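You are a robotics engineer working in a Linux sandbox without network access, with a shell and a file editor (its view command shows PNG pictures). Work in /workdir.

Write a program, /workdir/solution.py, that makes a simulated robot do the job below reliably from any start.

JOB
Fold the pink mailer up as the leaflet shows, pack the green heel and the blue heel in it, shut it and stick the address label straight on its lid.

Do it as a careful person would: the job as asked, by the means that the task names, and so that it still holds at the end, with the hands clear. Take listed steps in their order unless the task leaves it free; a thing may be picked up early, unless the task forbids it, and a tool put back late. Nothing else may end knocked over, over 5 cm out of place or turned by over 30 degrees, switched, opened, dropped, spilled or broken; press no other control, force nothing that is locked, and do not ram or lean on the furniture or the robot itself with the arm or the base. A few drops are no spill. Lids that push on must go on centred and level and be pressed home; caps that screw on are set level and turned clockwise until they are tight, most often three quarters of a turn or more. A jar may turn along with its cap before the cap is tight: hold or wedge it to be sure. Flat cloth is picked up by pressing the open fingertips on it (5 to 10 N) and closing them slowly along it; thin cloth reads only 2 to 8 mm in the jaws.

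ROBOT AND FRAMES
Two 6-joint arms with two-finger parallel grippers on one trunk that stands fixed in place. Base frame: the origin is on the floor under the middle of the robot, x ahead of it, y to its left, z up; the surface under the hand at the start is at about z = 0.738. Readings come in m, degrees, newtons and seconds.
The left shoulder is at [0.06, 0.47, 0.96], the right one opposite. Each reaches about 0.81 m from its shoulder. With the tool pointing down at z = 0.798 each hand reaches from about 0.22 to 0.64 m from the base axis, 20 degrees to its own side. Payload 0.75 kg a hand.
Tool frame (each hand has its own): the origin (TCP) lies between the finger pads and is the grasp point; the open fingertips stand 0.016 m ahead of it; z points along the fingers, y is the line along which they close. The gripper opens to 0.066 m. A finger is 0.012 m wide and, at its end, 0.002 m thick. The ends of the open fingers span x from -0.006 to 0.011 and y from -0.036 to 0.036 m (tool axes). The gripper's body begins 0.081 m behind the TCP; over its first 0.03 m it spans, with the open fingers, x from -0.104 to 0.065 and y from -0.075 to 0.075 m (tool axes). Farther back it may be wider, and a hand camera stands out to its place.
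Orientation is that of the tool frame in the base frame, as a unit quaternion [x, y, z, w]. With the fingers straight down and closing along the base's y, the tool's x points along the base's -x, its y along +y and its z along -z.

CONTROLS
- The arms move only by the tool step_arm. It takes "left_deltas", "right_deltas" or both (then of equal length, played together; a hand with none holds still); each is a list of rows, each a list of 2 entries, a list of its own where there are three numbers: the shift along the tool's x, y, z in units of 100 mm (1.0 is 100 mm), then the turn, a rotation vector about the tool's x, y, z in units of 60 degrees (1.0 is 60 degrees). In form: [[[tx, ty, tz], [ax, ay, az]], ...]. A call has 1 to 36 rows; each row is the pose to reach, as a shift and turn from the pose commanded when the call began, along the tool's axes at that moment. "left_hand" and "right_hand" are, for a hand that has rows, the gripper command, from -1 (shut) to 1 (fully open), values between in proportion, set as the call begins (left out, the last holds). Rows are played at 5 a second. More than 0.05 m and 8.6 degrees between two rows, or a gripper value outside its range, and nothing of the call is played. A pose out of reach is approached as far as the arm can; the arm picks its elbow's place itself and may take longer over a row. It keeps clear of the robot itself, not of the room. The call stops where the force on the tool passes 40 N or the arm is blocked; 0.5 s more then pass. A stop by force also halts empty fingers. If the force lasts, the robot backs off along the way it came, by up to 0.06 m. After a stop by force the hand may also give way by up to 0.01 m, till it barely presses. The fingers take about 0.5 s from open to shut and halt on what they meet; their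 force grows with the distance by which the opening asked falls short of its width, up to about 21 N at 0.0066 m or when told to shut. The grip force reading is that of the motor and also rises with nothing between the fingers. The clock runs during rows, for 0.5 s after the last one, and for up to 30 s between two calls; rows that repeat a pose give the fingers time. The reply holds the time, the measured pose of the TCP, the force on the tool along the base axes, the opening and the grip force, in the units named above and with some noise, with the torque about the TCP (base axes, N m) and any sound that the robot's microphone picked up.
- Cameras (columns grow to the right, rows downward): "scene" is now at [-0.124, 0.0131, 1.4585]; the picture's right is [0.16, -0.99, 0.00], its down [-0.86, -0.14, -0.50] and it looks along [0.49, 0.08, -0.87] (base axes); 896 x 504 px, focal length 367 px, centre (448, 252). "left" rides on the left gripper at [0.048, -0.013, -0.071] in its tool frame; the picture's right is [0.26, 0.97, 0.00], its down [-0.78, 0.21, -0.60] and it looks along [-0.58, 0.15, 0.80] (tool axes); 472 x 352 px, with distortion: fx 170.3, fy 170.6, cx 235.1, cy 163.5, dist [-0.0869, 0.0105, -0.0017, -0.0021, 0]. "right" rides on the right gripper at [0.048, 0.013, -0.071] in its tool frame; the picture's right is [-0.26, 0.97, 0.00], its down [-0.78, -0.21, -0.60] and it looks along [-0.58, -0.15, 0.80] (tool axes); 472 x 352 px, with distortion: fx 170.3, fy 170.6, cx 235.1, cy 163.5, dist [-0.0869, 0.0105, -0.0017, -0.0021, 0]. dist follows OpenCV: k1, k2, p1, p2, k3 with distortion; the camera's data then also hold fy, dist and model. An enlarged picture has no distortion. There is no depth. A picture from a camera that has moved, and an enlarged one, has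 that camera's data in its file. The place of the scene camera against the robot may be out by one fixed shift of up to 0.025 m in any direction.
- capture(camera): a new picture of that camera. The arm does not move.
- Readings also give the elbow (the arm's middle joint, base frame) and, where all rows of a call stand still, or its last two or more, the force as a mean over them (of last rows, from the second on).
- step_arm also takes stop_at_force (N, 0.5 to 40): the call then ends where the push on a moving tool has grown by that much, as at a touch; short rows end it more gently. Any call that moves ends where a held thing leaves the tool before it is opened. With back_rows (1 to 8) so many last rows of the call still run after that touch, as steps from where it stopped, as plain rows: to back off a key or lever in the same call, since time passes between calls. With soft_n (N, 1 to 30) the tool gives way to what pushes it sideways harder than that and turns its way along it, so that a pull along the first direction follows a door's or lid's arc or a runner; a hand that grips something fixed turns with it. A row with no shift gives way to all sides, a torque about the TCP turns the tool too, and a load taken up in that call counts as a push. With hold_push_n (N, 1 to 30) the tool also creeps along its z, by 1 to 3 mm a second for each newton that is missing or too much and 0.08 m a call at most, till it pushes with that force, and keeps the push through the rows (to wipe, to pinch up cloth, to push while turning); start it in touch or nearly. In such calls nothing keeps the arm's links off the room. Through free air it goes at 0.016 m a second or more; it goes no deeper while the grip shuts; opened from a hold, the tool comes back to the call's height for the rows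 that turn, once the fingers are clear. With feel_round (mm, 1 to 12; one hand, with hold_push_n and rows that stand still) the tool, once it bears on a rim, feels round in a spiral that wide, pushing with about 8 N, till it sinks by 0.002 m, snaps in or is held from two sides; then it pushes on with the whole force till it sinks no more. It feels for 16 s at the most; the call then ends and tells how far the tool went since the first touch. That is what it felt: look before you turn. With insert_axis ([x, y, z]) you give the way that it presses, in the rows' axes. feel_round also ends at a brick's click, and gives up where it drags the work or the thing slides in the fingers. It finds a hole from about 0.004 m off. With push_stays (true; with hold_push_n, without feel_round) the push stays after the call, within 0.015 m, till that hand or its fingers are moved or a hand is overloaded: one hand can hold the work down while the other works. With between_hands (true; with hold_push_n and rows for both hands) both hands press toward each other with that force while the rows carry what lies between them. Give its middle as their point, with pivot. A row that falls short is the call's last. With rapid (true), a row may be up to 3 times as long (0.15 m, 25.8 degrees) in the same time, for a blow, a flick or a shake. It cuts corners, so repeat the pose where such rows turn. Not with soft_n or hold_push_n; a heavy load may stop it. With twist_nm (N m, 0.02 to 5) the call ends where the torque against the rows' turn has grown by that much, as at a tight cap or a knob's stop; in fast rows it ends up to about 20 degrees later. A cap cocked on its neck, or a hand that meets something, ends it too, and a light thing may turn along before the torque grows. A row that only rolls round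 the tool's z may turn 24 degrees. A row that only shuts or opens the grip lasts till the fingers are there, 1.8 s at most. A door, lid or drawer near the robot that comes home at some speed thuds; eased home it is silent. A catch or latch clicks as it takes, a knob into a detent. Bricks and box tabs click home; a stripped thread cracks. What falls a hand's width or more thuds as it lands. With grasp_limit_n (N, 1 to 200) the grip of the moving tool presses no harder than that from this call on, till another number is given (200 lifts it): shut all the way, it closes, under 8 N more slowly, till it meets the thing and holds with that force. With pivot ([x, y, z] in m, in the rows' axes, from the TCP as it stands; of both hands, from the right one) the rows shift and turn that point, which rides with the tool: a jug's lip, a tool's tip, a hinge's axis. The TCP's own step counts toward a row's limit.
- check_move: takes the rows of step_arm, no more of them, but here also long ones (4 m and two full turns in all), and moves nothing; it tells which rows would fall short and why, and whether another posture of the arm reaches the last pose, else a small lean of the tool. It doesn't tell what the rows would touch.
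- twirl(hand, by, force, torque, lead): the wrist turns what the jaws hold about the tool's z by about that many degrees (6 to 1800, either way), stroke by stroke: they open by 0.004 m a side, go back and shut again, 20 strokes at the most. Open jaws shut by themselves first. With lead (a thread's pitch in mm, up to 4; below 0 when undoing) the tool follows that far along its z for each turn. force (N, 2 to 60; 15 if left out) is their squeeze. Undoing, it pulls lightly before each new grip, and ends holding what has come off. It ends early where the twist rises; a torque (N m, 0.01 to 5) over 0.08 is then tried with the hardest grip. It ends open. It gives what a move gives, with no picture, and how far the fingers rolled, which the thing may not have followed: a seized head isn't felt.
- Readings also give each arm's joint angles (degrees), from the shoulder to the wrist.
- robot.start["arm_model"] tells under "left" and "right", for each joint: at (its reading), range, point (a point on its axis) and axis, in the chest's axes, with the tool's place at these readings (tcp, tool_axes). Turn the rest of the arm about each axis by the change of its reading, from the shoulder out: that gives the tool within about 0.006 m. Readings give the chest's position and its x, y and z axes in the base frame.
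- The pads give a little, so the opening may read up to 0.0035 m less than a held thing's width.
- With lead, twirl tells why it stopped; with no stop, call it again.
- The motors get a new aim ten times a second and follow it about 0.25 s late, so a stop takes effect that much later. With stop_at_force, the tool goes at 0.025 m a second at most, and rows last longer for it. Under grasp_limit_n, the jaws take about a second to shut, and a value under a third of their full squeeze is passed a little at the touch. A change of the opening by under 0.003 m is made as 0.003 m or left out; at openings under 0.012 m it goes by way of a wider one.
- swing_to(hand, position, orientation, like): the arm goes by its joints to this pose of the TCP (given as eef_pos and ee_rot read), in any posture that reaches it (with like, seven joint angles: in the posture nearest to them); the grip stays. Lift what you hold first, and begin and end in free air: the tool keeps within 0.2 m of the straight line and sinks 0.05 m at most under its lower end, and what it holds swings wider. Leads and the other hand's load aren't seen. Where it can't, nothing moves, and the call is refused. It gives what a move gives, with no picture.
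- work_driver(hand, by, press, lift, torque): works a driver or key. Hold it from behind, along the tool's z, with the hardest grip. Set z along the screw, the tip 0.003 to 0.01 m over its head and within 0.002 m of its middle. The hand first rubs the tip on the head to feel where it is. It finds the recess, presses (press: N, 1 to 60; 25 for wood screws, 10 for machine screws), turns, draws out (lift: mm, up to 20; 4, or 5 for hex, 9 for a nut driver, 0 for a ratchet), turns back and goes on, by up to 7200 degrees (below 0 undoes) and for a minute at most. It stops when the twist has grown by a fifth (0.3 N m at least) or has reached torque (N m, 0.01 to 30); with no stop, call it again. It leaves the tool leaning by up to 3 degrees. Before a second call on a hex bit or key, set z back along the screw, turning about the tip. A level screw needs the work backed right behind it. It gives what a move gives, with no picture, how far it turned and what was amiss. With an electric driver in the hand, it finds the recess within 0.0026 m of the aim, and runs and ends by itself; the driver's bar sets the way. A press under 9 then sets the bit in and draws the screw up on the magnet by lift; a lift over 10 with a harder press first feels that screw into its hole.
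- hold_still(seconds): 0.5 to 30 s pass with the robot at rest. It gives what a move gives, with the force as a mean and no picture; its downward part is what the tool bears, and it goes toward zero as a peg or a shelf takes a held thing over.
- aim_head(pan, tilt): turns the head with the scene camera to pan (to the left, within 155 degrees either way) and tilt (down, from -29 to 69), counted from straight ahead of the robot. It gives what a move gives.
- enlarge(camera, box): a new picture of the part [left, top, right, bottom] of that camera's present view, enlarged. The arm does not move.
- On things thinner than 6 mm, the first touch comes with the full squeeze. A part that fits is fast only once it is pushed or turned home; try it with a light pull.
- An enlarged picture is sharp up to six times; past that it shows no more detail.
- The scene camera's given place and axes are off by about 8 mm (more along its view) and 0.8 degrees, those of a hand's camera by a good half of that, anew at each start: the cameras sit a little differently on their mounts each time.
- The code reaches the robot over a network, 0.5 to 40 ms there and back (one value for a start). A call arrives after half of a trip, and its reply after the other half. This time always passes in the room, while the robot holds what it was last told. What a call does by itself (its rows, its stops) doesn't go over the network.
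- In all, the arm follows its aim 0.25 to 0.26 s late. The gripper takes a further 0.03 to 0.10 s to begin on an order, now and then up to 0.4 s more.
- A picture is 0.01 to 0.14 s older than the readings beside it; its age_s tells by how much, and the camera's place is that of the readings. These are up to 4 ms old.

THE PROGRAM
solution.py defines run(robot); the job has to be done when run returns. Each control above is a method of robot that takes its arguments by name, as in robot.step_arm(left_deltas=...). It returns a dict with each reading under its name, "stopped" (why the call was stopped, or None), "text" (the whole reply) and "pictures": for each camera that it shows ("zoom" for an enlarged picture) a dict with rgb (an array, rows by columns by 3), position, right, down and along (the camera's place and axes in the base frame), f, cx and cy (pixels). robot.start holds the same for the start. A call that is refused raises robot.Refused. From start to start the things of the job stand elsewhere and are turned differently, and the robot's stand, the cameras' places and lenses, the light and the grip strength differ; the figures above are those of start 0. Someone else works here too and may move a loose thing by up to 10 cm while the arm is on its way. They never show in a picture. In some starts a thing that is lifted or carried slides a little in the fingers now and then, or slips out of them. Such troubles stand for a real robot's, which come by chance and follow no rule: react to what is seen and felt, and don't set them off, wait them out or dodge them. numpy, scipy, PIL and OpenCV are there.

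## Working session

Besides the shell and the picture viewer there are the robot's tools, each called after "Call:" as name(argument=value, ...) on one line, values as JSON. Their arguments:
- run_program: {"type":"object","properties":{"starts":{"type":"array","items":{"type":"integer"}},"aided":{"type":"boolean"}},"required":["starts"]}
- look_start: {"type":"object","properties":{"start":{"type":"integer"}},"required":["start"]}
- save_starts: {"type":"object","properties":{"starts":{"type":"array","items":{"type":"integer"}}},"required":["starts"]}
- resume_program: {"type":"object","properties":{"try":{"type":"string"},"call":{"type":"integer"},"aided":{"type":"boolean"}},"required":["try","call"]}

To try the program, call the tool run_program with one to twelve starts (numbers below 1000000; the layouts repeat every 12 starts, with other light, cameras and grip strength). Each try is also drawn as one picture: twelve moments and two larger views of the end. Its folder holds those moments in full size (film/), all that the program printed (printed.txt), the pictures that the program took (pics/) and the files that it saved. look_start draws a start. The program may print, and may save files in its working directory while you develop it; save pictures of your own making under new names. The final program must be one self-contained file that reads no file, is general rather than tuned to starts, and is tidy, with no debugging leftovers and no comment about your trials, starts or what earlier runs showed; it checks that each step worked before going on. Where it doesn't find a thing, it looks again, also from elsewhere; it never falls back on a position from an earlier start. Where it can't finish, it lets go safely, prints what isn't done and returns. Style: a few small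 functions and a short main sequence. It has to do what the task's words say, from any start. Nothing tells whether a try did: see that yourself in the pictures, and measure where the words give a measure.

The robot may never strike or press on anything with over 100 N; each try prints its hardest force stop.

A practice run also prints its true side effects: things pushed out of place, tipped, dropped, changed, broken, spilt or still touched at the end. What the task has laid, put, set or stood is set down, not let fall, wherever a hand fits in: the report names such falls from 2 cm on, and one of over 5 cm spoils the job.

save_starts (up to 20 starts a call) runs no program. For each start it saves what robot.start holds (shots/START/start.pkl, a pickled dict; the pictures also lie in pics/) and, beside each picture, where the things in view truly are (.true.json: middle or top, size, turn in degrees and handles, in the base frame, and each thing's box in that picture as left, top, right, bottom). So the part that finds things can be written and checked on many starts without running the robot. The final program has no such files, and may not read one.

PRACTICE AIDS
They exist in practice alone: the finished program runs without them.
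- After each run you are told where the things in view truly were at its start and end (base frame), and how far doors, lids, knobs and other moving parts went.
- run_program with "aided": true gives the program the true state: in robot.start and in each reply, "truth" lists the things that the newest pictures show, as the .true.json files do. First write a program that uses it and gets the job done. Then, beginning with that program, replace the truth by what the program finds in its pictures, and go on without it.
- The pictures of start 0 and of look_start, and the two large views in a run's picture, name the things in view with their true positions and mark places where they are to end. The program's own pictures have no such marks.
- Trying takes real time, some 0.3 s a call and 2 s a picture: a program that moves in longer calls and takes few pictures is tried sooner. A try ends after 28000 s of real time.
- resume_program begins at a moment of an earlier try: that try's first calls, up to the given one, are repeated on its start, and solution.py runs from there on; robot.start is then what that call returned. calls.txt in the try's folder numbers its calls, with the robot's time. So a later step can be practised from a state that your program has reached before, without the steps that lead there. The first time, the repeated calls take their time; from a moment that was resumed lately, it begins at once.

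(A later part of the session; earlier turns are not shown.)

```bash
cd /workdir/dev && cat p1_math.py p2_rig.py p25_box.py
```

```text
from functools import partial

import cv2
import numpy as np
from scipy.ndimage import map_coordinates
from scipy.optimize import least_squares
from scipy.spatial.transform import Rotation

inv, norm, rad, deg = np.linalg.inv, np.linalg.norm, np.radians, np.degrees


class Failed(Exception):
    """A step could not be done."""


# ---------------------------------------------------------------- geometry

def vec(*a):
    return np.array(a, float)


def unit(v):
    return np.asarray(v, float) / norm(v)


def turn(rotvec):
    return cv2.Rodrigues(np.array(rotvec, float))[0]


def rx(a):
    c, s = np.cos(a), np.sin(a)
    return np.array([[1, 0, 0], [0, c, -s], [0, s, c]])


def ry(a):
    c, s = np.cos(a), np.sin(a)
    return np.array([[c, 0, s], [0, 1, 0], [-s, 0, c]])


def rz(a):
    c, s = np.cos(a), np.sin(a)
    return np.array([[c, -s, 0], [s, c, 0], [0, 0, 1]])


def rotvec(M):
    return Rotation.from_matrix(M).as_rotvec()


def pose(p=(0, 0, 0), M=np.eye(3)):
    T = np.eye(4)
    T[:3, :3], T[:3, 3] = M, p
    return T


def small(x):
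    """The pose made of a shift and a rotation vector."""
    return pose(x[:3], turn(x[3:6]))


def apply(T, points):
    return points @ T[:3, :3].T + T[:3, 3]


def axes(z, y):
    """Tool axes with the fingers along z, closing as nearly as may be along y."""
    z = unit(z)
    y = unit(y - z * (z @ y))
    return np.column_stack([np.cross(y, z), y, z])


def blend(A, B, t):
    return pose(A[:3, 3] * (1 - t) + B[:3, 3] * t, A[:3, :3] @ turn(t * rotvec(A[:3, :3].T @ B[:3, :3])))


def steps(A, B, step, degrees=6):
    angle = deg(norm(rotvec(A[:3, :3].T @ B[:3, :3])))
    return int(np.ceil(max(norm(A[:3, 3] - B[:3, 3]) / step, angle / degrees, 1)))


def line(A, B, step=0.03):
    n = steps(A, B, step)
    return [blend(A, B, (i + 1) / n) for i in range(n)]


# ---------------------------------------------------------------- arms

SIDE = {'left': -1, 'right': 1}
TOOL = np.array([[0, 0, 1], [0, 1, 0], [-1, 0, 0.]])
TIP = pose((0.0035, 0, 0.016))
LIMITS = rad([[-175, 175], [-104, 70], [18, 175], [-175, 175], [-105, 126], [-175, 175]])


def shoulder(side):
    return vec(0.06, -0.47 * side, 0.96)


def links(side, q):
    """The tool's pose, and a point and a direction of each joint's axis."""
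    p, waist = shoulder(side), rz(side * q[0])
    upper = waist @ ry(q[1])
    fore = upper @ ry(q[2] - np.pi / 2)
    roll = fore @ rx(side * q[3])
    hand = roll @ ry(q[4])
    elbow = p + upper @ vec(0.06, 0, 0.3)
    wrist = elbow + 0.3 * fore[:, 0]
    T = pose(wrist + 0.2 * hand[:, 0], hand @ rx(side * q[5]) @ TOOL)
    return T, np.array([p, p, elbow, wrist, wrist, wrist]), np.array(
        [side * waist[:, 2], upper[:, 1], fore[:, 1], side * fore[:, 0], roll[:, 1], side * hand[:, 0]])


def fk(side, q):
    return links(side, q)[0]


def ik(side, T, near):
    w = T[:3, 3] - 0.2 * T[:3, 2] - shoulder(side)
    a, bend = np.hypot(0.06, 0.3), np.arctan2(0.06, 0.3)
    d = np.clip(norm(w), 0.05, a + 0.2999)
    waist = np.arctan2(w[1], w[0])
    q1 = np.arctan2(np.hypot(w[0], w[1]), w[2]) - np.arccos((a * a + d * d - 0.09) / (2 * a * d)) - bend
    q2 = np.pi - np.arccos((a * a + 0.09 - d * d) / (0.6 * a)) + bend
    N = (rz(waist) @ ry(q1 + q2 - np.pi / 2)).T @ T[:3, :3] @ TOOL.T
    both = [vec(side * waist, q1, q2, side * np.arctan2(k * N[1, 0], -k * N[2, 0]),
                k * np.arccos(np.clip(N[0, 0], -1, 1)), side * np.arctan2(k * N[0, 1], k * N[0, 2])) for k in (1, -1)]
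    return min(both, key=lambda q: abs(q[3] - near[3]) + abs(q[4] - near[4]))


def slack(q):
    """Degrees left to the nearest joint limit."""
    return deg(min((q - LIMITS[:, 0]).min(), (LIMITS[:, 1] - q).min()))


def jacobian(side, q):
    T, points, dirs = links(side, q)
    return np.cross(dirs, apply(T, TIP[:3, 3]) - points).T


def weight(side, q):
    """The torque of the arm's own weight at each joint."""
    T, points, dirs = links(side, q)
    masses = [(1, points[2], 0.7), (2, points[3], 0.7), (5, T[:3, 3] - 0.11 * T[:3, 2] - 0.01 * T[:3, 0], 0.7)]
    return sum(np.cross(dirs, p - points)[:, 2] * -9.81 * m * (np.arange(6) <= last) for last, p, m in masses)


# How far each joint rests off its command: fixed sag, sag per load, friction, friction per load.
SERVO = rad([[0, 0.2, 0, 0, 0, 0], [0, 0.14, 0.12, 0.2, 0.2, 0], [0.17, 0.7, 0.4, 0.2, 0.25, 0.2], [0, 0.047, 0.04, 0, 0, 0]])
GIVE = rad([0.3, 0.14, 0.13, 1.15, 0.45, 0])


class Arm:
    """One arm: how its readings relate to the truth, and how it trails its command."""
    adrift = False

    def __init__(self, name):
        self.name, self.side = name, SIDE[name]
        self.error = np.zeros(18)
        self.servo = SERVO.copy()
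        self.offset, self.push = np.zeros(3), np.zeros(3)
        self.command = self.goal = self.aim = self.q = self.width = None
        self.way = np.zeros(6)

    def base(self, error):
        return pose(shoulder(self.side)) @ small(error[6:12]) @ pose(-shoulder(self.side))

    def tool(self, q, error):
        return self.base(error) @ fk(self.side, q + error[:6])

    def tip(self, q=None):
        """The true pose of the point midway between the fingertips."""
        return self.tool(self.q if q is None else q, self.error) @ TIP

    def posture(self, tip):
        """Joint angles for a tip pose, with the wrist the way round that leaves the most room."""
        T = inv(self.base(self.error)) @ tip @ inv(TIP)
        both = [ik(self.side, T, vec(0, 0, 0, 0, k * 9, 0)) - self.error[:6] for k in (1, -1)]
        return min(both, key=lambda q: abs(q[3]) + 0.3 * abs(q[5]) + 9 * (slack(np.r_[q[:2], 1, q[3:]]) < 12))

    def follow(self, tip, near):
        """The joints close to near that put the tip in place; its direction gives way at a limit or a straight wrist."""
        q, base = near.copy(), self.base(self.error)
        target = inv(base) @ tip
        for _ in range(12):
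            T, points, dirs = links(self.side, q + self.error[:6])
            T = T @ TIP
            over = np.clip(q, LIMITS[:, 0] + 0.07, LIMITS[:, 1] - 0.07) - q
            J = np.vstack([np.cross(dirs, T[:3, 3] - points).T * 200, dirs.T, np.eye(6) * 0.08, np.diag(over != 0) * 3])
            e = np.r_[(target[:3, 3] - T[:3, 3]) * 200, rotvec(target[:3, :3] @ T[:3, :3].T), (near - q) * 0.08, over * 3]
            step = np.linalg.lstsq(J, e, rcond=None)[0]
            q += step * min(1, 0.3 / (abs(step).max() + 1e-9))
            if abs(step).max() < 2e-4:
                break
        return q

    def order(self, q, way):
        """The pose to command so that the joints come to q, moving in the directions way."""
        return fk(self.side, q - (self.servo * self.loads(q, way)).sum(0) + GIVE * (self.push @ jacobian(self.side, q)))

    def loads(self, q, way):
        torque = weight(self.side, q)
        return np.array([np.ones(6), torque, -way, -way * abs(torque)])

    def rows(self, commands):
        moves = [inv(self.command) @ T for T in commands]
        self.command = commands[-1]
        return [[(D[:3, 3] * 10).tolist(), (rotvec(D[:3, :3]) * 3 / np.pi).tolist()] for D in moves]


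class Rig:
    """The robot, moved by true fingertip poses."""

    def __init__(self, robot):
        self.robot = robot
        self.left, self.right = Arm('left'), Arm('right')
        self.arms = (self.left, self.right)
        self.clicks = 0
        self.note(robot.start)

    def note(self, reply):
        self.reply = reply
        self.clicks += reply['text'].count('click')
        for arm in self.arms:
            if arm.name + '_eef_pos' in reply:
                read = np.delete(rad(reply[arm.name + '_joint angles']), 2)
                M = Rotation.from_quat(reply[arm.name + '_ee_rot']).as_matrix()
                arm.q = ik(arm.side, pose(reply[arm.name + '_eef_pos'], M), read)
                arm.width, arm.squeeze = reply[arm.name + '_width'], reply[arm.name + '_grip_force']
                arm.force = vec(*reply[arm.name + '_ft_force'])
        return reply

    def swing(self, arm, q):
        arm.command, arm.aim, arm.goal = arm.order(q, np.zeros(6)), q, arm.tip(q)
        arm.offset, arm.adrift = np.zeros(3), False
        self.note(self.robot.swing_to(
            hand=arm.name, position=arm.command[:3, 3].tolist(), like=np.insert(deg(q), 2, 0).tolist(),
            orientation=Rotation.from_matrix(arm.command[:3, :3]).as_quat().tolist()))

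    def send(self, plans, grips=None, force=200):
        """Plays joint paths, {arm: (joints, ways)}, of equal length."""
        orders = {arm: [arm.command] for arm in plans}
        for row in zip(*([arm.order(*step) for step in zip(*plan)] for arm, plan in plans.items())):
            n = max(steps(done[-1], T, 0.045, 8) for done, T in zip(orders.values(), row))
            for done, T in zip(orders.values(), row):
                done += [blend(done[-1], T, (i + 1) / n) for i in range(n)]
        for i in range(1, len(done), 36):
            call = {arm.name + '_deltas': arm.rows(done[i:i + 36]) for arm, done in orders.items()}
            call.update({arm.name + '_hand': float(np.clip(w / 0.033 - 1, -1, 1)) for arm, w in (grips or {}).items()})
            reply = self.note(self.robot.step_arm(**call, **({'grasp_limit_n': force} if grips else {})))
            self.trace(plans, reply)
            if reply['stopped'] or 'out of reach' in reply['text']:
                for arm in self.arms:
                    arm.command, arm.adrift = fk(arm.side, arm.q), True
                if 'left the tool' not in reply['text']:
                    raise Failed(reply['stopped'] or 'a pose was out of reach')
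                return self.send({arm: ([arm.aim] * 2, [arm.way] * 2) for arm in self.arms})

    def trace(self, plans, reply):
        pass

    def play(self, paths, grips=None, rest=1):
        """Runs the tips along paths, {arm: poses}; a shorter path waits at its end."""
        routes = {}
        for arm, path in paths.items():
            routes[arm] = [arm.aim]
            for T in path:
                q = arm.follow(pose(arm.offset) @ T, routes[arm][-1])
                if slack(q) < -2 or norm(rotvec(arm.tip(q)[:3, :3].T @ T[:3, :3])) > rad(12):
                    raise Failed(f'the {arm.name} hand cannot reach {T[:3, 3].round(3)} {deg(q).round()}')
                routes[arm].append(q)
            arm.goal = path[-1]
        self.run({arm: route[1:] for arm, route in routes.items()}, grips, rest)

    def run(self, routes, grips=None, rest=1):
        count, plans = max(map(len, routes.values())) + rest, {}
        for arm, route in routes.items():
            joints, ways = route + route[-1:] * (count - len(route)), []
            for q in joints:
                arm.way, arm.aim = np.clip(arm.way + (q - arm.aim) / rad(0.05), -1, 1), q
                ways.append(arm.way)
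            plans[arm] = (joints, ways)
        self.send(plans, grips)

    def travel(self, arm, T, grip=None):
        """A free move, even in the joints."""
        arm.offset = np.zeros(3)
        if arm.adrift:
            self.swing(arm, arm.aim)
        q = arm.follow(T, arm.posture(T))
        n = int(max(steps(arm.goal, T, 0.028), deg(abs(q - arm.aim).max()) / 6) * 1.2) + 1
        arm.goal = T
        self.run({arm: list(np.linspace(arm.aim, q, n + 1)[1:])}, None if grip is None else {arm: grip})

    def go(self, arm, *poses, step=0.03, grip=None, rest=1):
        path = [arm.goal]
        for T in poses:
            path += line(path[-1], T, step)
        self.play({arm: path[1:]}, None if grip is None else {arm: grip}, rest)

    def grip(self, arm, width, rows=4, force=200):
        self.send({arm: ([arm.aim] * rows, [arm.way] * rows)}, {arm: width}, force)

    def other(self, arm):
        return self.left if arm is self.right else self.right

    def fingertip(self, arm, finger=0):
        return apply(inv(self.box) @ arm.tip(), vec(0, finger * arm.width / 2, 0)) * 1000

    def miss(self, arm):
        return arm.tip()[:3, 3] - arm.goal[:3, 3]

    def settle(self, arm, within=0.0008):
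        """Takes out what friction has left of the way, in free air."""
        for _ in range(4):
            if norm(self.miss(arm)) < within:
                break
            arm.offset = arm.offset - 0.8 * self.miss(arm)
            self.play({arm: [arm.goal]})

    def picture(self, camera, box=(0, 0, 472, 352)):
        reply = self.robot.enlarge(camera=camera, box=[int(b) for b in box])
        self.reply = reply
        return View(reply['pictures']['zoom'])


# ---------------------------------------------------------------- the mailer
# Its frame is in mm: the origin is on the table under the floor's middle, x to the right, y toward the lid.

X, Y, Z = np.eye(3)
# Each panel: the panel it hangs on, a point of its crease, the way it sticks out, its outline on the right half.
MIDDLE_PANELS = {
    'floor': (None, (0, 0), Y, [(88.3, -54), (88.3, 54)]),
    'front': ('floor', (0, -54), -Y, [(85, -54), (85, -114), (13, -114)]),
    'back': ('floor', (0, 54), Y, [(85, 54), (85, 115.3)]),
    'lid': ('back', (0, 115.3), Y, [(77, 115.3), (77, 220)]),
    'tuck': ('lid', (0, 220), Y, [(72.2, 220), (72.2, 252), (70.5, 260.4), (65.8, 267.6), (58.6, 272.3), (50.2, 274)])}
SIDE_PANELS = {
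    'front ear': ('front', (85, 0), [(85, -112.5), (109, -110.5), (134, -96.3), (134, -60.5), (130, -56.7), (85, -56.7)]),
    'back ear': ('back', (85, 0), [(85, 56.7), (130, 56.7), (134, 60.5), (134, 96.3), (109, 110.5), (85, 112.5)]),
    'outer': ('floor', (88.3, 0), [(88.3, -55.3), (149.2, -55.3), (149.2, 55.3), (88.3, 55.3)]),
    'top': ('outer', (149.2, 0), [(149.2, -51.5), (156, -51.2), (156, 51.2), (149.2, 51.5)]),
    'inner': ('top', (156, 0), [(156, -51.2), (214, -48), (214, 48), (156, 51.2)]),
    'wing': ('lid', (77, 0), [(77, 117), (87, 119), (95, 123), (105, 131), (115, 142.5), (128.3, 162), (128.3, 194.5), (77, 213)])}


def panel_table():
    """Every panel, named as (kind, side), with its parent, crease, outward way and corners."""
    table = {}
    for kind, (parent, crease, out, half) in MIDDLE_PANELS.items():
        corners = half + [(-x, y) for x, y in half[::-1]]
        table[kind, 0] = (parent and (parent, 0), vec(*crease, 1.5), out, np.array([(*p, 1.5) for p in corners]))
    for side in (-1, 1):
        for kind, (parent, crease, corners) in SIDE_PANELS.items():
            table[kind, side] = ((parent, side * (parent in SIDE_PANELS)), vec(side * crease[0], 0, 1.5), side * X,
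                                 np.array([(side * x, y, 1.5) for x, y in corners]))
    return table


PANELS = panel_table()


def folded(angles):
    """Where each panel of the flat blank goes when its creases stand at these angles."""
    places = {None: np.eye(4)}
    for name, (parent, crease, out, _) in PANELS.items():
        M = turn(np.cross(out, Z) * rad(angles.get(name, 0)))
        places[name] = places[parent] @ pose(crease - M @ crease, M)
    return places
```

```bash
cd /workdir/dev && cat p5_moves.py
```

```text
# ---------------------------------------------------------------- moves on the mailer

OPEN = 66


def sd(a):
    return np.sin(rad(a))


def cd(a):
    return np.cos(rad(a))


def up(T, mm):
    return pose((0, 0, mm / 1000)) @ T


def hand(frame, p, lean, close, finger=0, width=OPEN):
    """A tip pose in mm of the frame. The hand leans by (x, y) degrees; finger = +-1 puts that finger's tip at p."""
    M = turn(np.cross(Z, rad(vec(*lean[:2], 0)))) @ axes(-Z, close)
    return frame @ pose((vec(*p) - finger * width / 2 * M[:, 1]) / 1000, M)


def rest_pose(arm):
    return hand(np.eye(4), (300, -400 * arm.side, 1000), (0, 0), arm.side * X)


def aside(rig, arm, T):
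    """T moved up and out to where the hand can turn clear of the mailer."""
    x, y, z = apply(inv(rig.box), T[:3, 3])
    return pose(apply(rig.box, vec(arm.side * max(arm.side * x, 0.2), min(y, 0.06), max(z, 0.15))), T[:3, :3])


def come(rig, arm, T, width=None):
    rig.go(arm, aside(rig, arm, arm.goal), rest=0)
    rig.travel(arm, aside(rig, arm, T), width and width / 1000)


def bear(rig, arms, force):
    """Adjusts the downward push of hands that stand on the card."""
    for _ in range(4):
        arms = [arm for arm in arms if abs(arm.force[2] - force) > 3]
        for arm in arms:
            arm.push[2] -= 0.7 * (force - arm.force[2])
        if arms:
            rig.play({arm: [arm.goal] for arm in arms}, rest=2)


def press(rig, arm, T, force, width=OPEN, high=100):
    rig.travel(arm, up(T, high), grip=width / 1000)
    rig.go(arm, up(T, 6))
    rig.settle(arm)
    arm.push = vec(0, 0, -0.6 * force)
    rig.go(arm, T, step=0.002, rest=2)
    bear(rig, [arm], force)


def hold(rig, arm, x, y, lean, force=20, width=OPEN, flip=1):
    """Holds the card down with both fingertips."""
    press(rig, arm, hand(rig.box, (x, y, 3.5 + 4.8 * sd(lean)), (arm.side * lean, 0), flip * arm.side * Y), force, width)


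def lift_off(rig, arm, mm=100):
    arm.push = np.zeros(3)
    rig.go(arm, arm.goal, up(arm.goal, 10), up(arm.goal, mm))


def slide(rig, target, pressing, force, carrying=()):
    """Drags the mailer to target under the pressing hands, a short way at a time."""
    start, tips = rig.box, {arm: arm.goal for arm in (*pressing, *carrying)}
    legs = steps(start, target, 0.03, 12)
    for leg in range(legs):
        boxes = [blend(start, target, (leg + (i + 1) / 4) / legs) for i in range(4)]
        paths = {arm: [pose(apply(B @ inv(start), T[:3, 3]), T[:3, :3]) for B in boxes] for arm, T in tips.items()}
        for arm in pressing:
            arm.push[:2] = 0.4 * force * unit(paths[arm][-1][:2, 3] - arm.goal[:2, 3] + 1e-9)
        rig.play(paths, rest=0)
        rig.mark('leg', *pressing)
        bear(rig, pressing, force)
    for arm in pressing:
        arm.push[:2] = 0
    rig.box = target


def prise(rig, arm, hinge, out, length, close, angle, force):
    """Lifts a flat flap by the friction of one fingertip that the gripper presses against its edge."""
    finger, holder, way = np.sign(close @ out), rig.other(arm), rig.box[:3, :3] @ out

    def at(a, gap, z=0):
        return hand(rig.box, hinge + (length * cd(a) + gap) * out + (length * sd(a) + z) * Z, 6 * out, close, finger)
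    rig.travel(arm, at(0, 4, 90), grip=OPEN / 1000)
    rig.go(arm, at(0, 4, 6))
    rig.settle(arm)
    arm.push = -3 * Z
    rig.go(arm, at(0, 4), step=0.002)
    rig.mark('landed', arm)
    arm.push, holder.push[:2] = -2 * Z - force * way, force * way[:2]
    rig.play({arm: [at(0, 1.5)], holder: [holder.goal]})
    rig.grip(arm, 0, force=force)
    rig.mark('edge', *rig.arms)
    reached = 0
    for a in range(6, angle + 12, 6):
        arm.push = -force * (way * cd(a) + Z * sd(a))
        rig.go(arm, at(a, 1.5), step=0.002, rest=0)
        rig.mark(f'arc{a}', arm)
        if arm.width < 0.003 or arm.squeeze < 0.5:
            break
        reached = deg(np.arcsin(min(rig.fingertip(arm, finger)[2] / length, 1)))
        if reached > angle:
            break
    arm.push, holder.push[:2] = np.zeros(3), 0
    rig.play({arm: line(arm.goal, at(0, 6, length * sd(reached) + 5), 0.006), holder: [holder.goal]}, {arm: OPEN / 1000})
    return reached


def behind(hinge, out, length, a):
    """Where a fingertip stands to push a flap from behind at angle a."""
    if a < 90:
        depth = np.interp(a, (40, 90), (20, 10))
        return hinge + ((length + 1.5) * cd(a) + 1.5 * sd(a) - 0.3 * depth * cd(a)) * out + max(length * sd(a) - depth, 5) * Z
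    return hinge + ((length - 10) * cd(a) + 1.5 * sd(a)) * out + ((length - 10) * sd(a) + 1.5 - 1.5 * cd(a)) * Z


def grip_tuck(rig):
    arm, hinge = rig.left, vec(50, 220, 0)
    path = [hinge + (0, 60, 40), hinge + (0, 60, 6)] + [behind(hinge, Y, 54, a) for a in range(18, 80, 10)]
    rig.go(arm, *[hand(rig.box, p, (0, 12), -Y, -1) for p in path], step=0.008)
    rig.go(arm, hand(rig.box, hinge + (0, 32 * cd(78), 32 * sd(78)), (0, 12), -Y), grip=0, step=0.011, rest=4)
    rig.mark('pinch', arm)
    if arm.width < 0.0005:
        raise Failed('the tuck is not in the fingers')


def carry_tuck(rig, stages):
    """Moves the pinched tuck through stages: the angles of the floor about its front crease, the back wall, the tuck."""
    for floor, back, tuck in stages:
        places = folded({('front', 0): floor, ('back', 0): back, ('tuck', 0): tuck})
        p = apply(inv(places['front', 0]), apply(places['tuck', 0], vec(50, 252, 1.5)) + places['back', 0][:3, 1])
        rig.go(rig.left, hand(rig.box, p, (0, 90 - floor - back - tuck), -Y), step=0.012, rest=0)
        rig.mark(f'carry{floor},{back}', rig.left)


def press_crease(rig, arm, T, wall, seconds):
    """Presses the front (-1) or back (1) wall down until it stands at 150 degrees."""
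    for force in range(24, 70, 5):
        arm.push = rig.box[:3, :3] @ vec(0, -0.3 * wall, -0.8) * force
        rig.go(arm, T, step=0.003)
        _, y, z = rig.fingertip(arm)
        if deg(np.arctan2(z - 1.5, wall * y - 54)) > 145.5 or norm(arm.force) > 32:
            break
    rig.note(rig.robot.hold_still(seconds=seconds))
    rig.mark(f'pressed{force}', arm)
    arm.push = np.zeros(3)


def behind_lid(rig, a, length=None):
    p = behind(vec(0, 54, 0), Y, length or np.interp(a, (95, 125), (166, 100)), a) + np.interp(a, (90, 120), (6, 0)) * Y
    return hand(rig.box, p, (0, np.interp(a, (80, 110), (0, 20))), -Y)


def flatten_back(rig):
    arm, at = rig.left, partial(behind_lid, rig)
    rig.travel(arm, up(at(52), 110), grip=0)
    rig.go(arm, *map(at, (52, *range(60, 111, 10), 125)), at(130, 60), step=0.015)
    press_crease(rig, arm, at(148, 60), 1, 2)
    rig.go(arm, at(130, 60), *map(at, range(125, 69, -10)), up(at(70), 70))


def right_back(rig, arm, close):
    """Stands the back wall upright by a push on the lid's wing."""
    def at(a, x=100):
        return hand(rig.box, (arm.side * x, 64 + 135 * cd(a), 135 * sd(a)), (arm.side * 26, 0), close)
    rig.go(arm, at(52, 165), grip=0)
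    rig.go(arm, *map(at, (52, 70, 94, 70)), at(70, 165), step=0.015)


def flatten_front(rig, arm, seconds=2, first=True):
    hinge = vec(arm.side * 20, -54, 0)

    def at(a, width, z=0):
        return hand(rig.box, behind(hinge, -Y, 60, a) + z * Z, (arm.side * 25, -11), -Y, 1, width)
    start = pose(rig.box[:3, 1] * -0.003) @ at(10, OPEN, 1)
    if first:
        rig.travel(arm, up(start, 70), grip=OPEN / 1000)
        rig.go(arm, up(start, 30))
        rig.settle(arm, 0.0015)
        rig.go(arm, start, *[at(a, OPEN) for a in range(20, 101, 10)], step=0.008)
        rig.mark('front up', arm)
        rig.go(arm, *[at(a, OPEN) for a in (80, 60, 40)], at(40, OPEN, 45))
        rig.go(arm, at(35, 0, 45), grip=0)
    rig.go(arm, at(35, 0, 15), *[at(a, 0, 4 * (a < 90)) for a in range(50, 131, 10)], step=0.008)
    press_crease(rig, arm, at(148, 0), -1, seconds)
    rig.go(arm, *[at(a, 0) for a in range(130, 69, -20)], at(70, 0, 40))


# Along a back ear's swing: its angle, the hand's lean outward and backward, its twist, the fingertip's height and gap.
BACK_EAR_WAY = np.transpose([(-30, 38, 2, 21, 23, 3), (-10, 38, 5, 18, 19, 3), (10, 38, 5, 14, 17, 4), (30, 38, 3, 8, 16, 5), (60, 38, -8, -6, 19, 7),
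                             (90, 38, -16, -10, 23, 7), (120, 36, -24, -12, 28, 7), (150, 33, -28, -12, 32, 6), (175, 33, -29, -12, 33, 4)])


def back_ear_pose(frame, side, e):
    out, back, twist, z, gap = (np.interp(e, BACK_EAR_WAY[0], row) for row in BACK_EAR_WAY[1:])
    p = (side * (85 + 38 * cd(max(e, -10)) + gap * sd(e)), 54 - 38 * sd(e) + gap * cd(e), z)
    return hand(frame, p, (side * out, back), rz(rad(side * twist)) @ -Y, -1, 56)


def fold_back_ear(rig, arm):
    """Swings an ear right round, so that it springs back to square."""
    def at(e):
        return back_ear_pose(rig.box, arm.side, e)
    outside = pose(rig.box[:3, 0] * arm.side * 0.025) @ up(at(-30), 45)
    rig.travel(arm, pose(rig.box[:3, 0] * arm.side * 0.03) @ up(outside, 50), grip=0.056)
    rig.go(arm, outside, at(-30))
    for angles in ((-10, 5, 20, 35), (50, 65, 80, 95), (110, 125, 140), (155, 175)):
        rig.go(arm, *map(at, angles), step=0.006)
        rig.mark(f'ear{angles[-1]}', arm)
    rig.go(arm, *map(at, range(160, 69, -15)), pose(rig.box[:3, 0] * arm.side * 0.06) @ up(at(70), 90))


def fold_front_ear(rig, arm):
    """Pushes an ear round with the front finger, then squeezes it against the front wall with the rear one."""
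    def at(x, y, z, finger=0, width=0, lean=28, twist=-10):
        return hand(rig.box, (arm.side * x, y, z), (arm.side * lean, -3), rz(rad(arm.side * twist)) @ -Y, finger, width)
    rig.go(arm, at(118, -84, 85, 1, 44), grip=0.044)
    rig.go(arm, at(118, -84, 16, 1, 44))
    rig.go(arm, *[at(x, y, 17, 1, 44) for x, y in ((124, -54), (117, -32), (104, -22), (91, -32))], step=0.006)
    rig.mark('ear a', arm)
    rig.grip(arm, 0, 2)
    rig.go(arm, at(93, -32, 24, twist=12), step=0.008)
    rig.grip(arm, 0.046, 2)
    rig.mark('opened', arm)
    rig.go(arm, at(91, -22, 28, -1, 46, 22, 10), at(55, -22, 33, -1, 46, 16, 0), step=0.008)
    rig.mark('ear b', arm)
    rig.go(arm, at(52, -52, 33, lean=16, twist=0), grip=0, step=0.004, rest=3)
    rig.mark('ear c', arm)


def let_go(rig, arm):
    rig.go(arm, pose(rig.box[:3, 1] * 0.01) @ arm.goal, grip=0.06)
    rig.go(arm, up(arm.goal, 60), step=0.015)


def carry_tray(rig, arm, *places):
    """Moves the pinched tray through places."""
    arm.push = np.zeros(3)
    rig.go(arm, *[B @ inv(rig.box) @ arm.goal for B in places], step=0.012)
    rig.box = places[-1]


def set_down(rig, arm, place):
    carry_tray(rig, arm, up(place, 8))
    arm.push = -14 * Z
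    rig.go(arm, up(arm.goal, -8), step=0.003, rest=2)
    rig.box = place


def start_side(rig, arm, place):
    """Lifts the tray, slips a finger under its side flap and bends that up."""
    out, hinge, holder = arm.side * X, vec(arm.side * 88.3, -15, 0), rig.other(arm)

    def at(p):
        return hand(place, p, 20 * out, rz(rad(-15 * arm.side)) @ X, arm.side)
    carry_tray(rig, holder, up(rig.box, 15), up(place, 35) @ pose(M=ry(rad(-6 * arm.side))))
    rig.shot('lifted', holder)
    rig.travel(arm, at(hinge + 140 * out + 130 * Z), grip=OPEN / 1000)
    rig.go(arm, at(hinge + 140 * out + 25 * Z), at(hinge + 118 * out + 25 * Z), step=0.015)
    rig.mark('under', arm)
    set_down(rig, holder, place)
    rig.mark('down', *rig.arms)
    rig.go(arm, *[at(behind(hinge, out, 126, a)) for a in range(20, 101, 10)], step=0.012)
    rig.mark('side up', *rig.arms)
    rig.go(arm, *[at(behind(hinge, out, 126, a) + z * Z) for a, z in ((70, 0), (50, 0), (50, 50))])


def fold_side(rig, arm):
    out, hinge = arm.side * X, vec(arm.side * 88.3, -15, 0)

    def raising(a, z=0):
        return hand(rig.box, behind(hinge, out, 126, a) + z * Z, 26 * out, rz(rad(-25 * arm.side * cd(a))) @ X)

    def rolling(x, z, lean, width=OPEN):
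        return hand(rig.box, (arm.side * x, -15, z), lean * out, X, -arm.side, width)
    rig.go(arm, raising(22, 90), grip=0)
    rig.go(arm, raising(22, 28), *[raising(a, -5) for a in range(50, 91, 10)], step=0.012)
    rig.mark('side up', arm)
    rig.go(arm, rolling(92, 102, 26), grip=OPEN / 1000, step=0.01)
    arm.push = -4 * Z
    for way in ([(76, 98, 26), (67, 85, 26)], [(65, 70, 24), (66, 56, 20)], [(60, 42, 16), (56, 28, 12)], [(60, 13, -5)]):
        rig.go(arm, *[rolling(*p) for p in way], step=0.006)
        rig.mark('roll', arm)
    arm.push = np.zeros(3)
    rig.go(arm, rolling(80, 15, -5, 10), grip=0, rest=4)
    rig.mark('squeezed', arm)
    x = arm.side * rig.fingertip(arm)[0] - 5
    clicks = rig.clicks
    for _ in range(4):
        arm.push = -8 * Z
        rig.go(arm, rolling(x, 14, -11, 10), grip=0, rest=3)
        rig.mark('rocked', arm)
        if rig.clicks > clicks:
            break
        rig.grip(arm, 0, force=5)
        rig.go(arm, rolling(x, 14, 5, 10))
        rig.grip(arm, 0)
    arm.push = np.zeros(3)
    rig.go(arm, rolling(x, 14, 0, 10))


def seat_side(rig, arm):
    x = rig.fingertip(arm)[0]

    def at(inward, y, z, twist):
        return hand(rig.box, (x - arm.side * inward, y, z), (0, 0), rz(rad(-arm.side * twist)) @ X)
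    rig.go(arm, at(0, -15, 74, 0), grip=0.03, step=0.015)
    rig.go(arm, at(2, -30, 71, 40), grip=0, rest=2)
    rig.settle(arm)
    arm.push = -24 * Z
    rig.go(arm, at(2, -30, 64, 40), step=0.003, rest=3)
    rig.mark('seat', arm)
    lift_off(rig, arm, 20)


def move_heel(rig, heel, place):
    arm = rig.left

    def on(T, k):
        return hand(T @ pose(M=rz(k * np.pi / 2)), (0, 0, 9), (0, -7), X)
    grasp = min((on(heel, k) for k in (1, -1)), key=lambda T: abs(arm.posture(T)[5] + 1))
    drop = on(place, 0)
    come(rig, arm, grasp, OPEN)
    rig.go(arm, up(grasp, 25))
    rig.settle(arm, 0.0015)
    rig.go(arm, grasp, step=0.008)
    rig.grip(arm, 0)
    rig.mark('heel', arm)
    over = pose(-0.008 * place[:3, 1]) @ up(drop, 80)
    outside = pose(aside(rig, arm, over)[:3, 3] - 0.06 * Z, rz(rad(25)) @ over[:3, :3])
    rig.go(arm, up(grasp, 40))
    rig.travel(arm, outside)
    rig.go(arm, over, up(drop, 40), up(drop, 10))
    rig.go(arm, drop, step=0.004)
    rig.mark('placed', arm)
    rig.grip(arm, 0.054)
    rig.go(arm, up(drop, 40), over, outside)


def on_panel(rig, name, angles):
    """The frame in which a panel keeps the coordinates it has in the flat blank."""
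    T = folded(angles)[name]
    return rig.box @ pose(T[:3, 3] / 1000, T[:3, :3])


def wing_pose(rig, side, lid, wing, back=0, lean=15):
    frame = on_panel(rig, ('wing', side), {('back', 0): 88, ('lid', 0): lid, ('wing', side): wing})
    ahead = np.interp(lid, (10, 54), (20, 13))
    M = ry(rad(0.02 * side * wing)) @ axes(vec(-side * sd(ahead), -cd(ahead), sd(lean) * sd(wing)), side * Z)
    return frame @ pose((vec(side * 109, 183, 1.5) - back * M[:, 2]) / 1000, M)


def tuck_wings(rig):
    def both(*stages, grip=None, rest=1):
        rig.play({arm: [wing_pose(rig, arm.side, *stage) for stage in stages] for arm in rig.arms}, grip and dict.fromkeys(rig.arms, grip), rest)
    for arm in rig.arms:
        come(rig, arm, wing_pose(rig, arm.side, 0, 0, 50), 40)
        rig.go(arm, wing_pose(rig, arm.side, 0, 0, 50))
    both(*[(0, 0, back) for back in (35, 20, 10, 0)])
    both((0, 0), grip=1e-9, rest=3)
    rig.mark('wings', *rig.arms)
    both(*[(0, wing) for wing in range(5, 51, 5)], rest=0)
    for arm in rig.arms:
        arm.push = -4 * arm.side * rig.box[:3, 0]
    both(*[(0, wing) for wing in range(53, 99, 5)])
    rig.mark('bent', *rig.arms)
    for arm in rig.arms:
        arm.push[2] = -5
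    both(*[(lid, 98) for lid in (*range(3, 19, 3), *range(22, 55, 4))])
    rig.mark('lid', *rig.arms)
    left, right = rig.arms

    def leave(arm, lean):
        arm.push = np.zeros(3)
        rig.play({arm: [wing_pose(rig, arm.side, 50, 88, back, lean) for back in (0, 0, 0, 10, 25, 40, 55)]}, {arm: 0.016})
        rig.mark('out', *rig.arms)
        rig.go(arm, pose(arm.side * 0.03 * rig.box[:3, 0]) @ up(arm.goal, 30), step=0.015)
        rig.mark('left', *rig.arms)

    def on_lid(z):
        return hand(rig.box, (10, -12, z), (25, 0), Y)
    left.push = -4 * Z
    right.push = np.zeros(3)
    rig.play({left: [wing_pose(rig, -1, 50, 88, 0, lean) for lean in (10, 5, 0)], right: [wing_pose(rig, 1, 50, 88)]})
    rig.mark('straight', *rig.arms)
    leave(right, 15)
    come(rig, right, on_lid(190), 1e-6)
    rig.go(right, on_lid(190), on_lid(150))
    rig.go(right, on_lid(114), step=0.008)
    rig.shot('on lid', *rig.arms)
    leave(left, 0)
    right.push = -6 * Z
    rig.go(right, on_lid(88), step=0.006)
    rig.mark('pressed', right)
    right.push = np.zeros(3)
    rig.go(right, on_lid(150), step=0.012)
    rig.go(right, on_lid(200))
    rig.go(right, aside(rig, right, right.goal))


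def bend_tuck(rig, lid, tuck):
    """Pushes the tuck flap's edge toward the lid's hinge with the side of the shut fingers."""
    arm = rig.right

    def at(lid, tuck, gap=0):
        p = apply(folded({('back', 0): 90, ('lid', 0): lid, ('tuck', 0): tuck})['tuck', 0], vec(6, 274, 0))
        return hand(rig.box, p, (25, np.interp(tuck, (30, 110), (12, -10))), Y) @ pose(vec(0, -8.5 - 0.9 * gap, 15 - 0.4 * gap) / 1000)
    come(rig, arm, at(lid, tuck, 35), 1e-6)
    rig.go(arm, at(lid, tuck, 35), at(lid, tuck, 10))
    arm.push = rig.box[:3, :3] @ vec(0, 4, -2)
    rig.go(arm, at(lid, tuck), at(lid, tuck + 20), at(48, 60), at(48, 80), at(47, 100), at(45, 124), step=0.007)
    rig.mark('tuck', *rig.arms)
    arm.push = np.zeros(3)
    rig.go(arm, at(47, 100), at(47, 70), at(47, 60, 25), step=0.01)
    rig.go(arm, up(arm.goal, 50))


def tuck_in(rig):
    """Rolls the tuck flap under with the front finger while the rear one brings the lid down."""
    arm = rig.right

    def at(y, z, lean):
        return hand(rig.box, (6, y + rig.fingertip(rig.left)[1] - 58.3, z), (25, lean), Y, -1, 50)
    rig.go(arm, at(-62, 165, 0), grip=0.05)
    arm.push = rig.box[:3, :3] @ vec(0, 3, -2)
    rig.go(arm, at(-63, 126, -4), at(-54, 106, -8), at(-35, 99, -12), step=0.008)
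    rig.mark('rolled', *rig.arms)
    rig.go(arm, at(-35, 99, -12))
    rig.settle(arm, 0.003)
    rig.mark('settled', *rig.arms)
    arm.push[2] = -5
    rig.go(arm, at(-37, 82, -12), at(-46, 70, -12), step=0.005)
    rig.mark('close', *rig.arms)
    arm.push, arm.offset = np.zeros(3), np.zeros(3)
    rig.go(arm, at(-52, 80, -12), at(-54, 100, -12), at(-54, 135, 0), step=0.012)


def shut_lid(rig):
    left, right = rig.arms
    stop = [hand(rig.box, (0, y, z), (-35, 24), -Y) for y, z in ((79, 125), (79, 45), (59, 45))]
    come(rig, left, stop[0], 1e-6)
    rig.go(left, *stop)
    bend_tuck(rig, rig.ang['lid', 0], rig.ang['tuck', 0])
    rig.save('r')
    tuck_in(rig)
    rig.shot('free', right)
    if true_angles(rig)['tuck', 0] < 90 and right.force.any(): raise Failed('lid')
    rig.go(right, hand(rig.box, (6, -36, 125), (25, 0), Y), grip=0)
    right.push = -16 * Z
    rig.go(right, up(right.goal, -60), step=0.008, rest=3)
    rig.mark('shut', right)
    lift_off(rig, right)
    rig.mark('up', right)
    rig.go(left, *stop[::-1], aside(rig, left, stop[0]))
```

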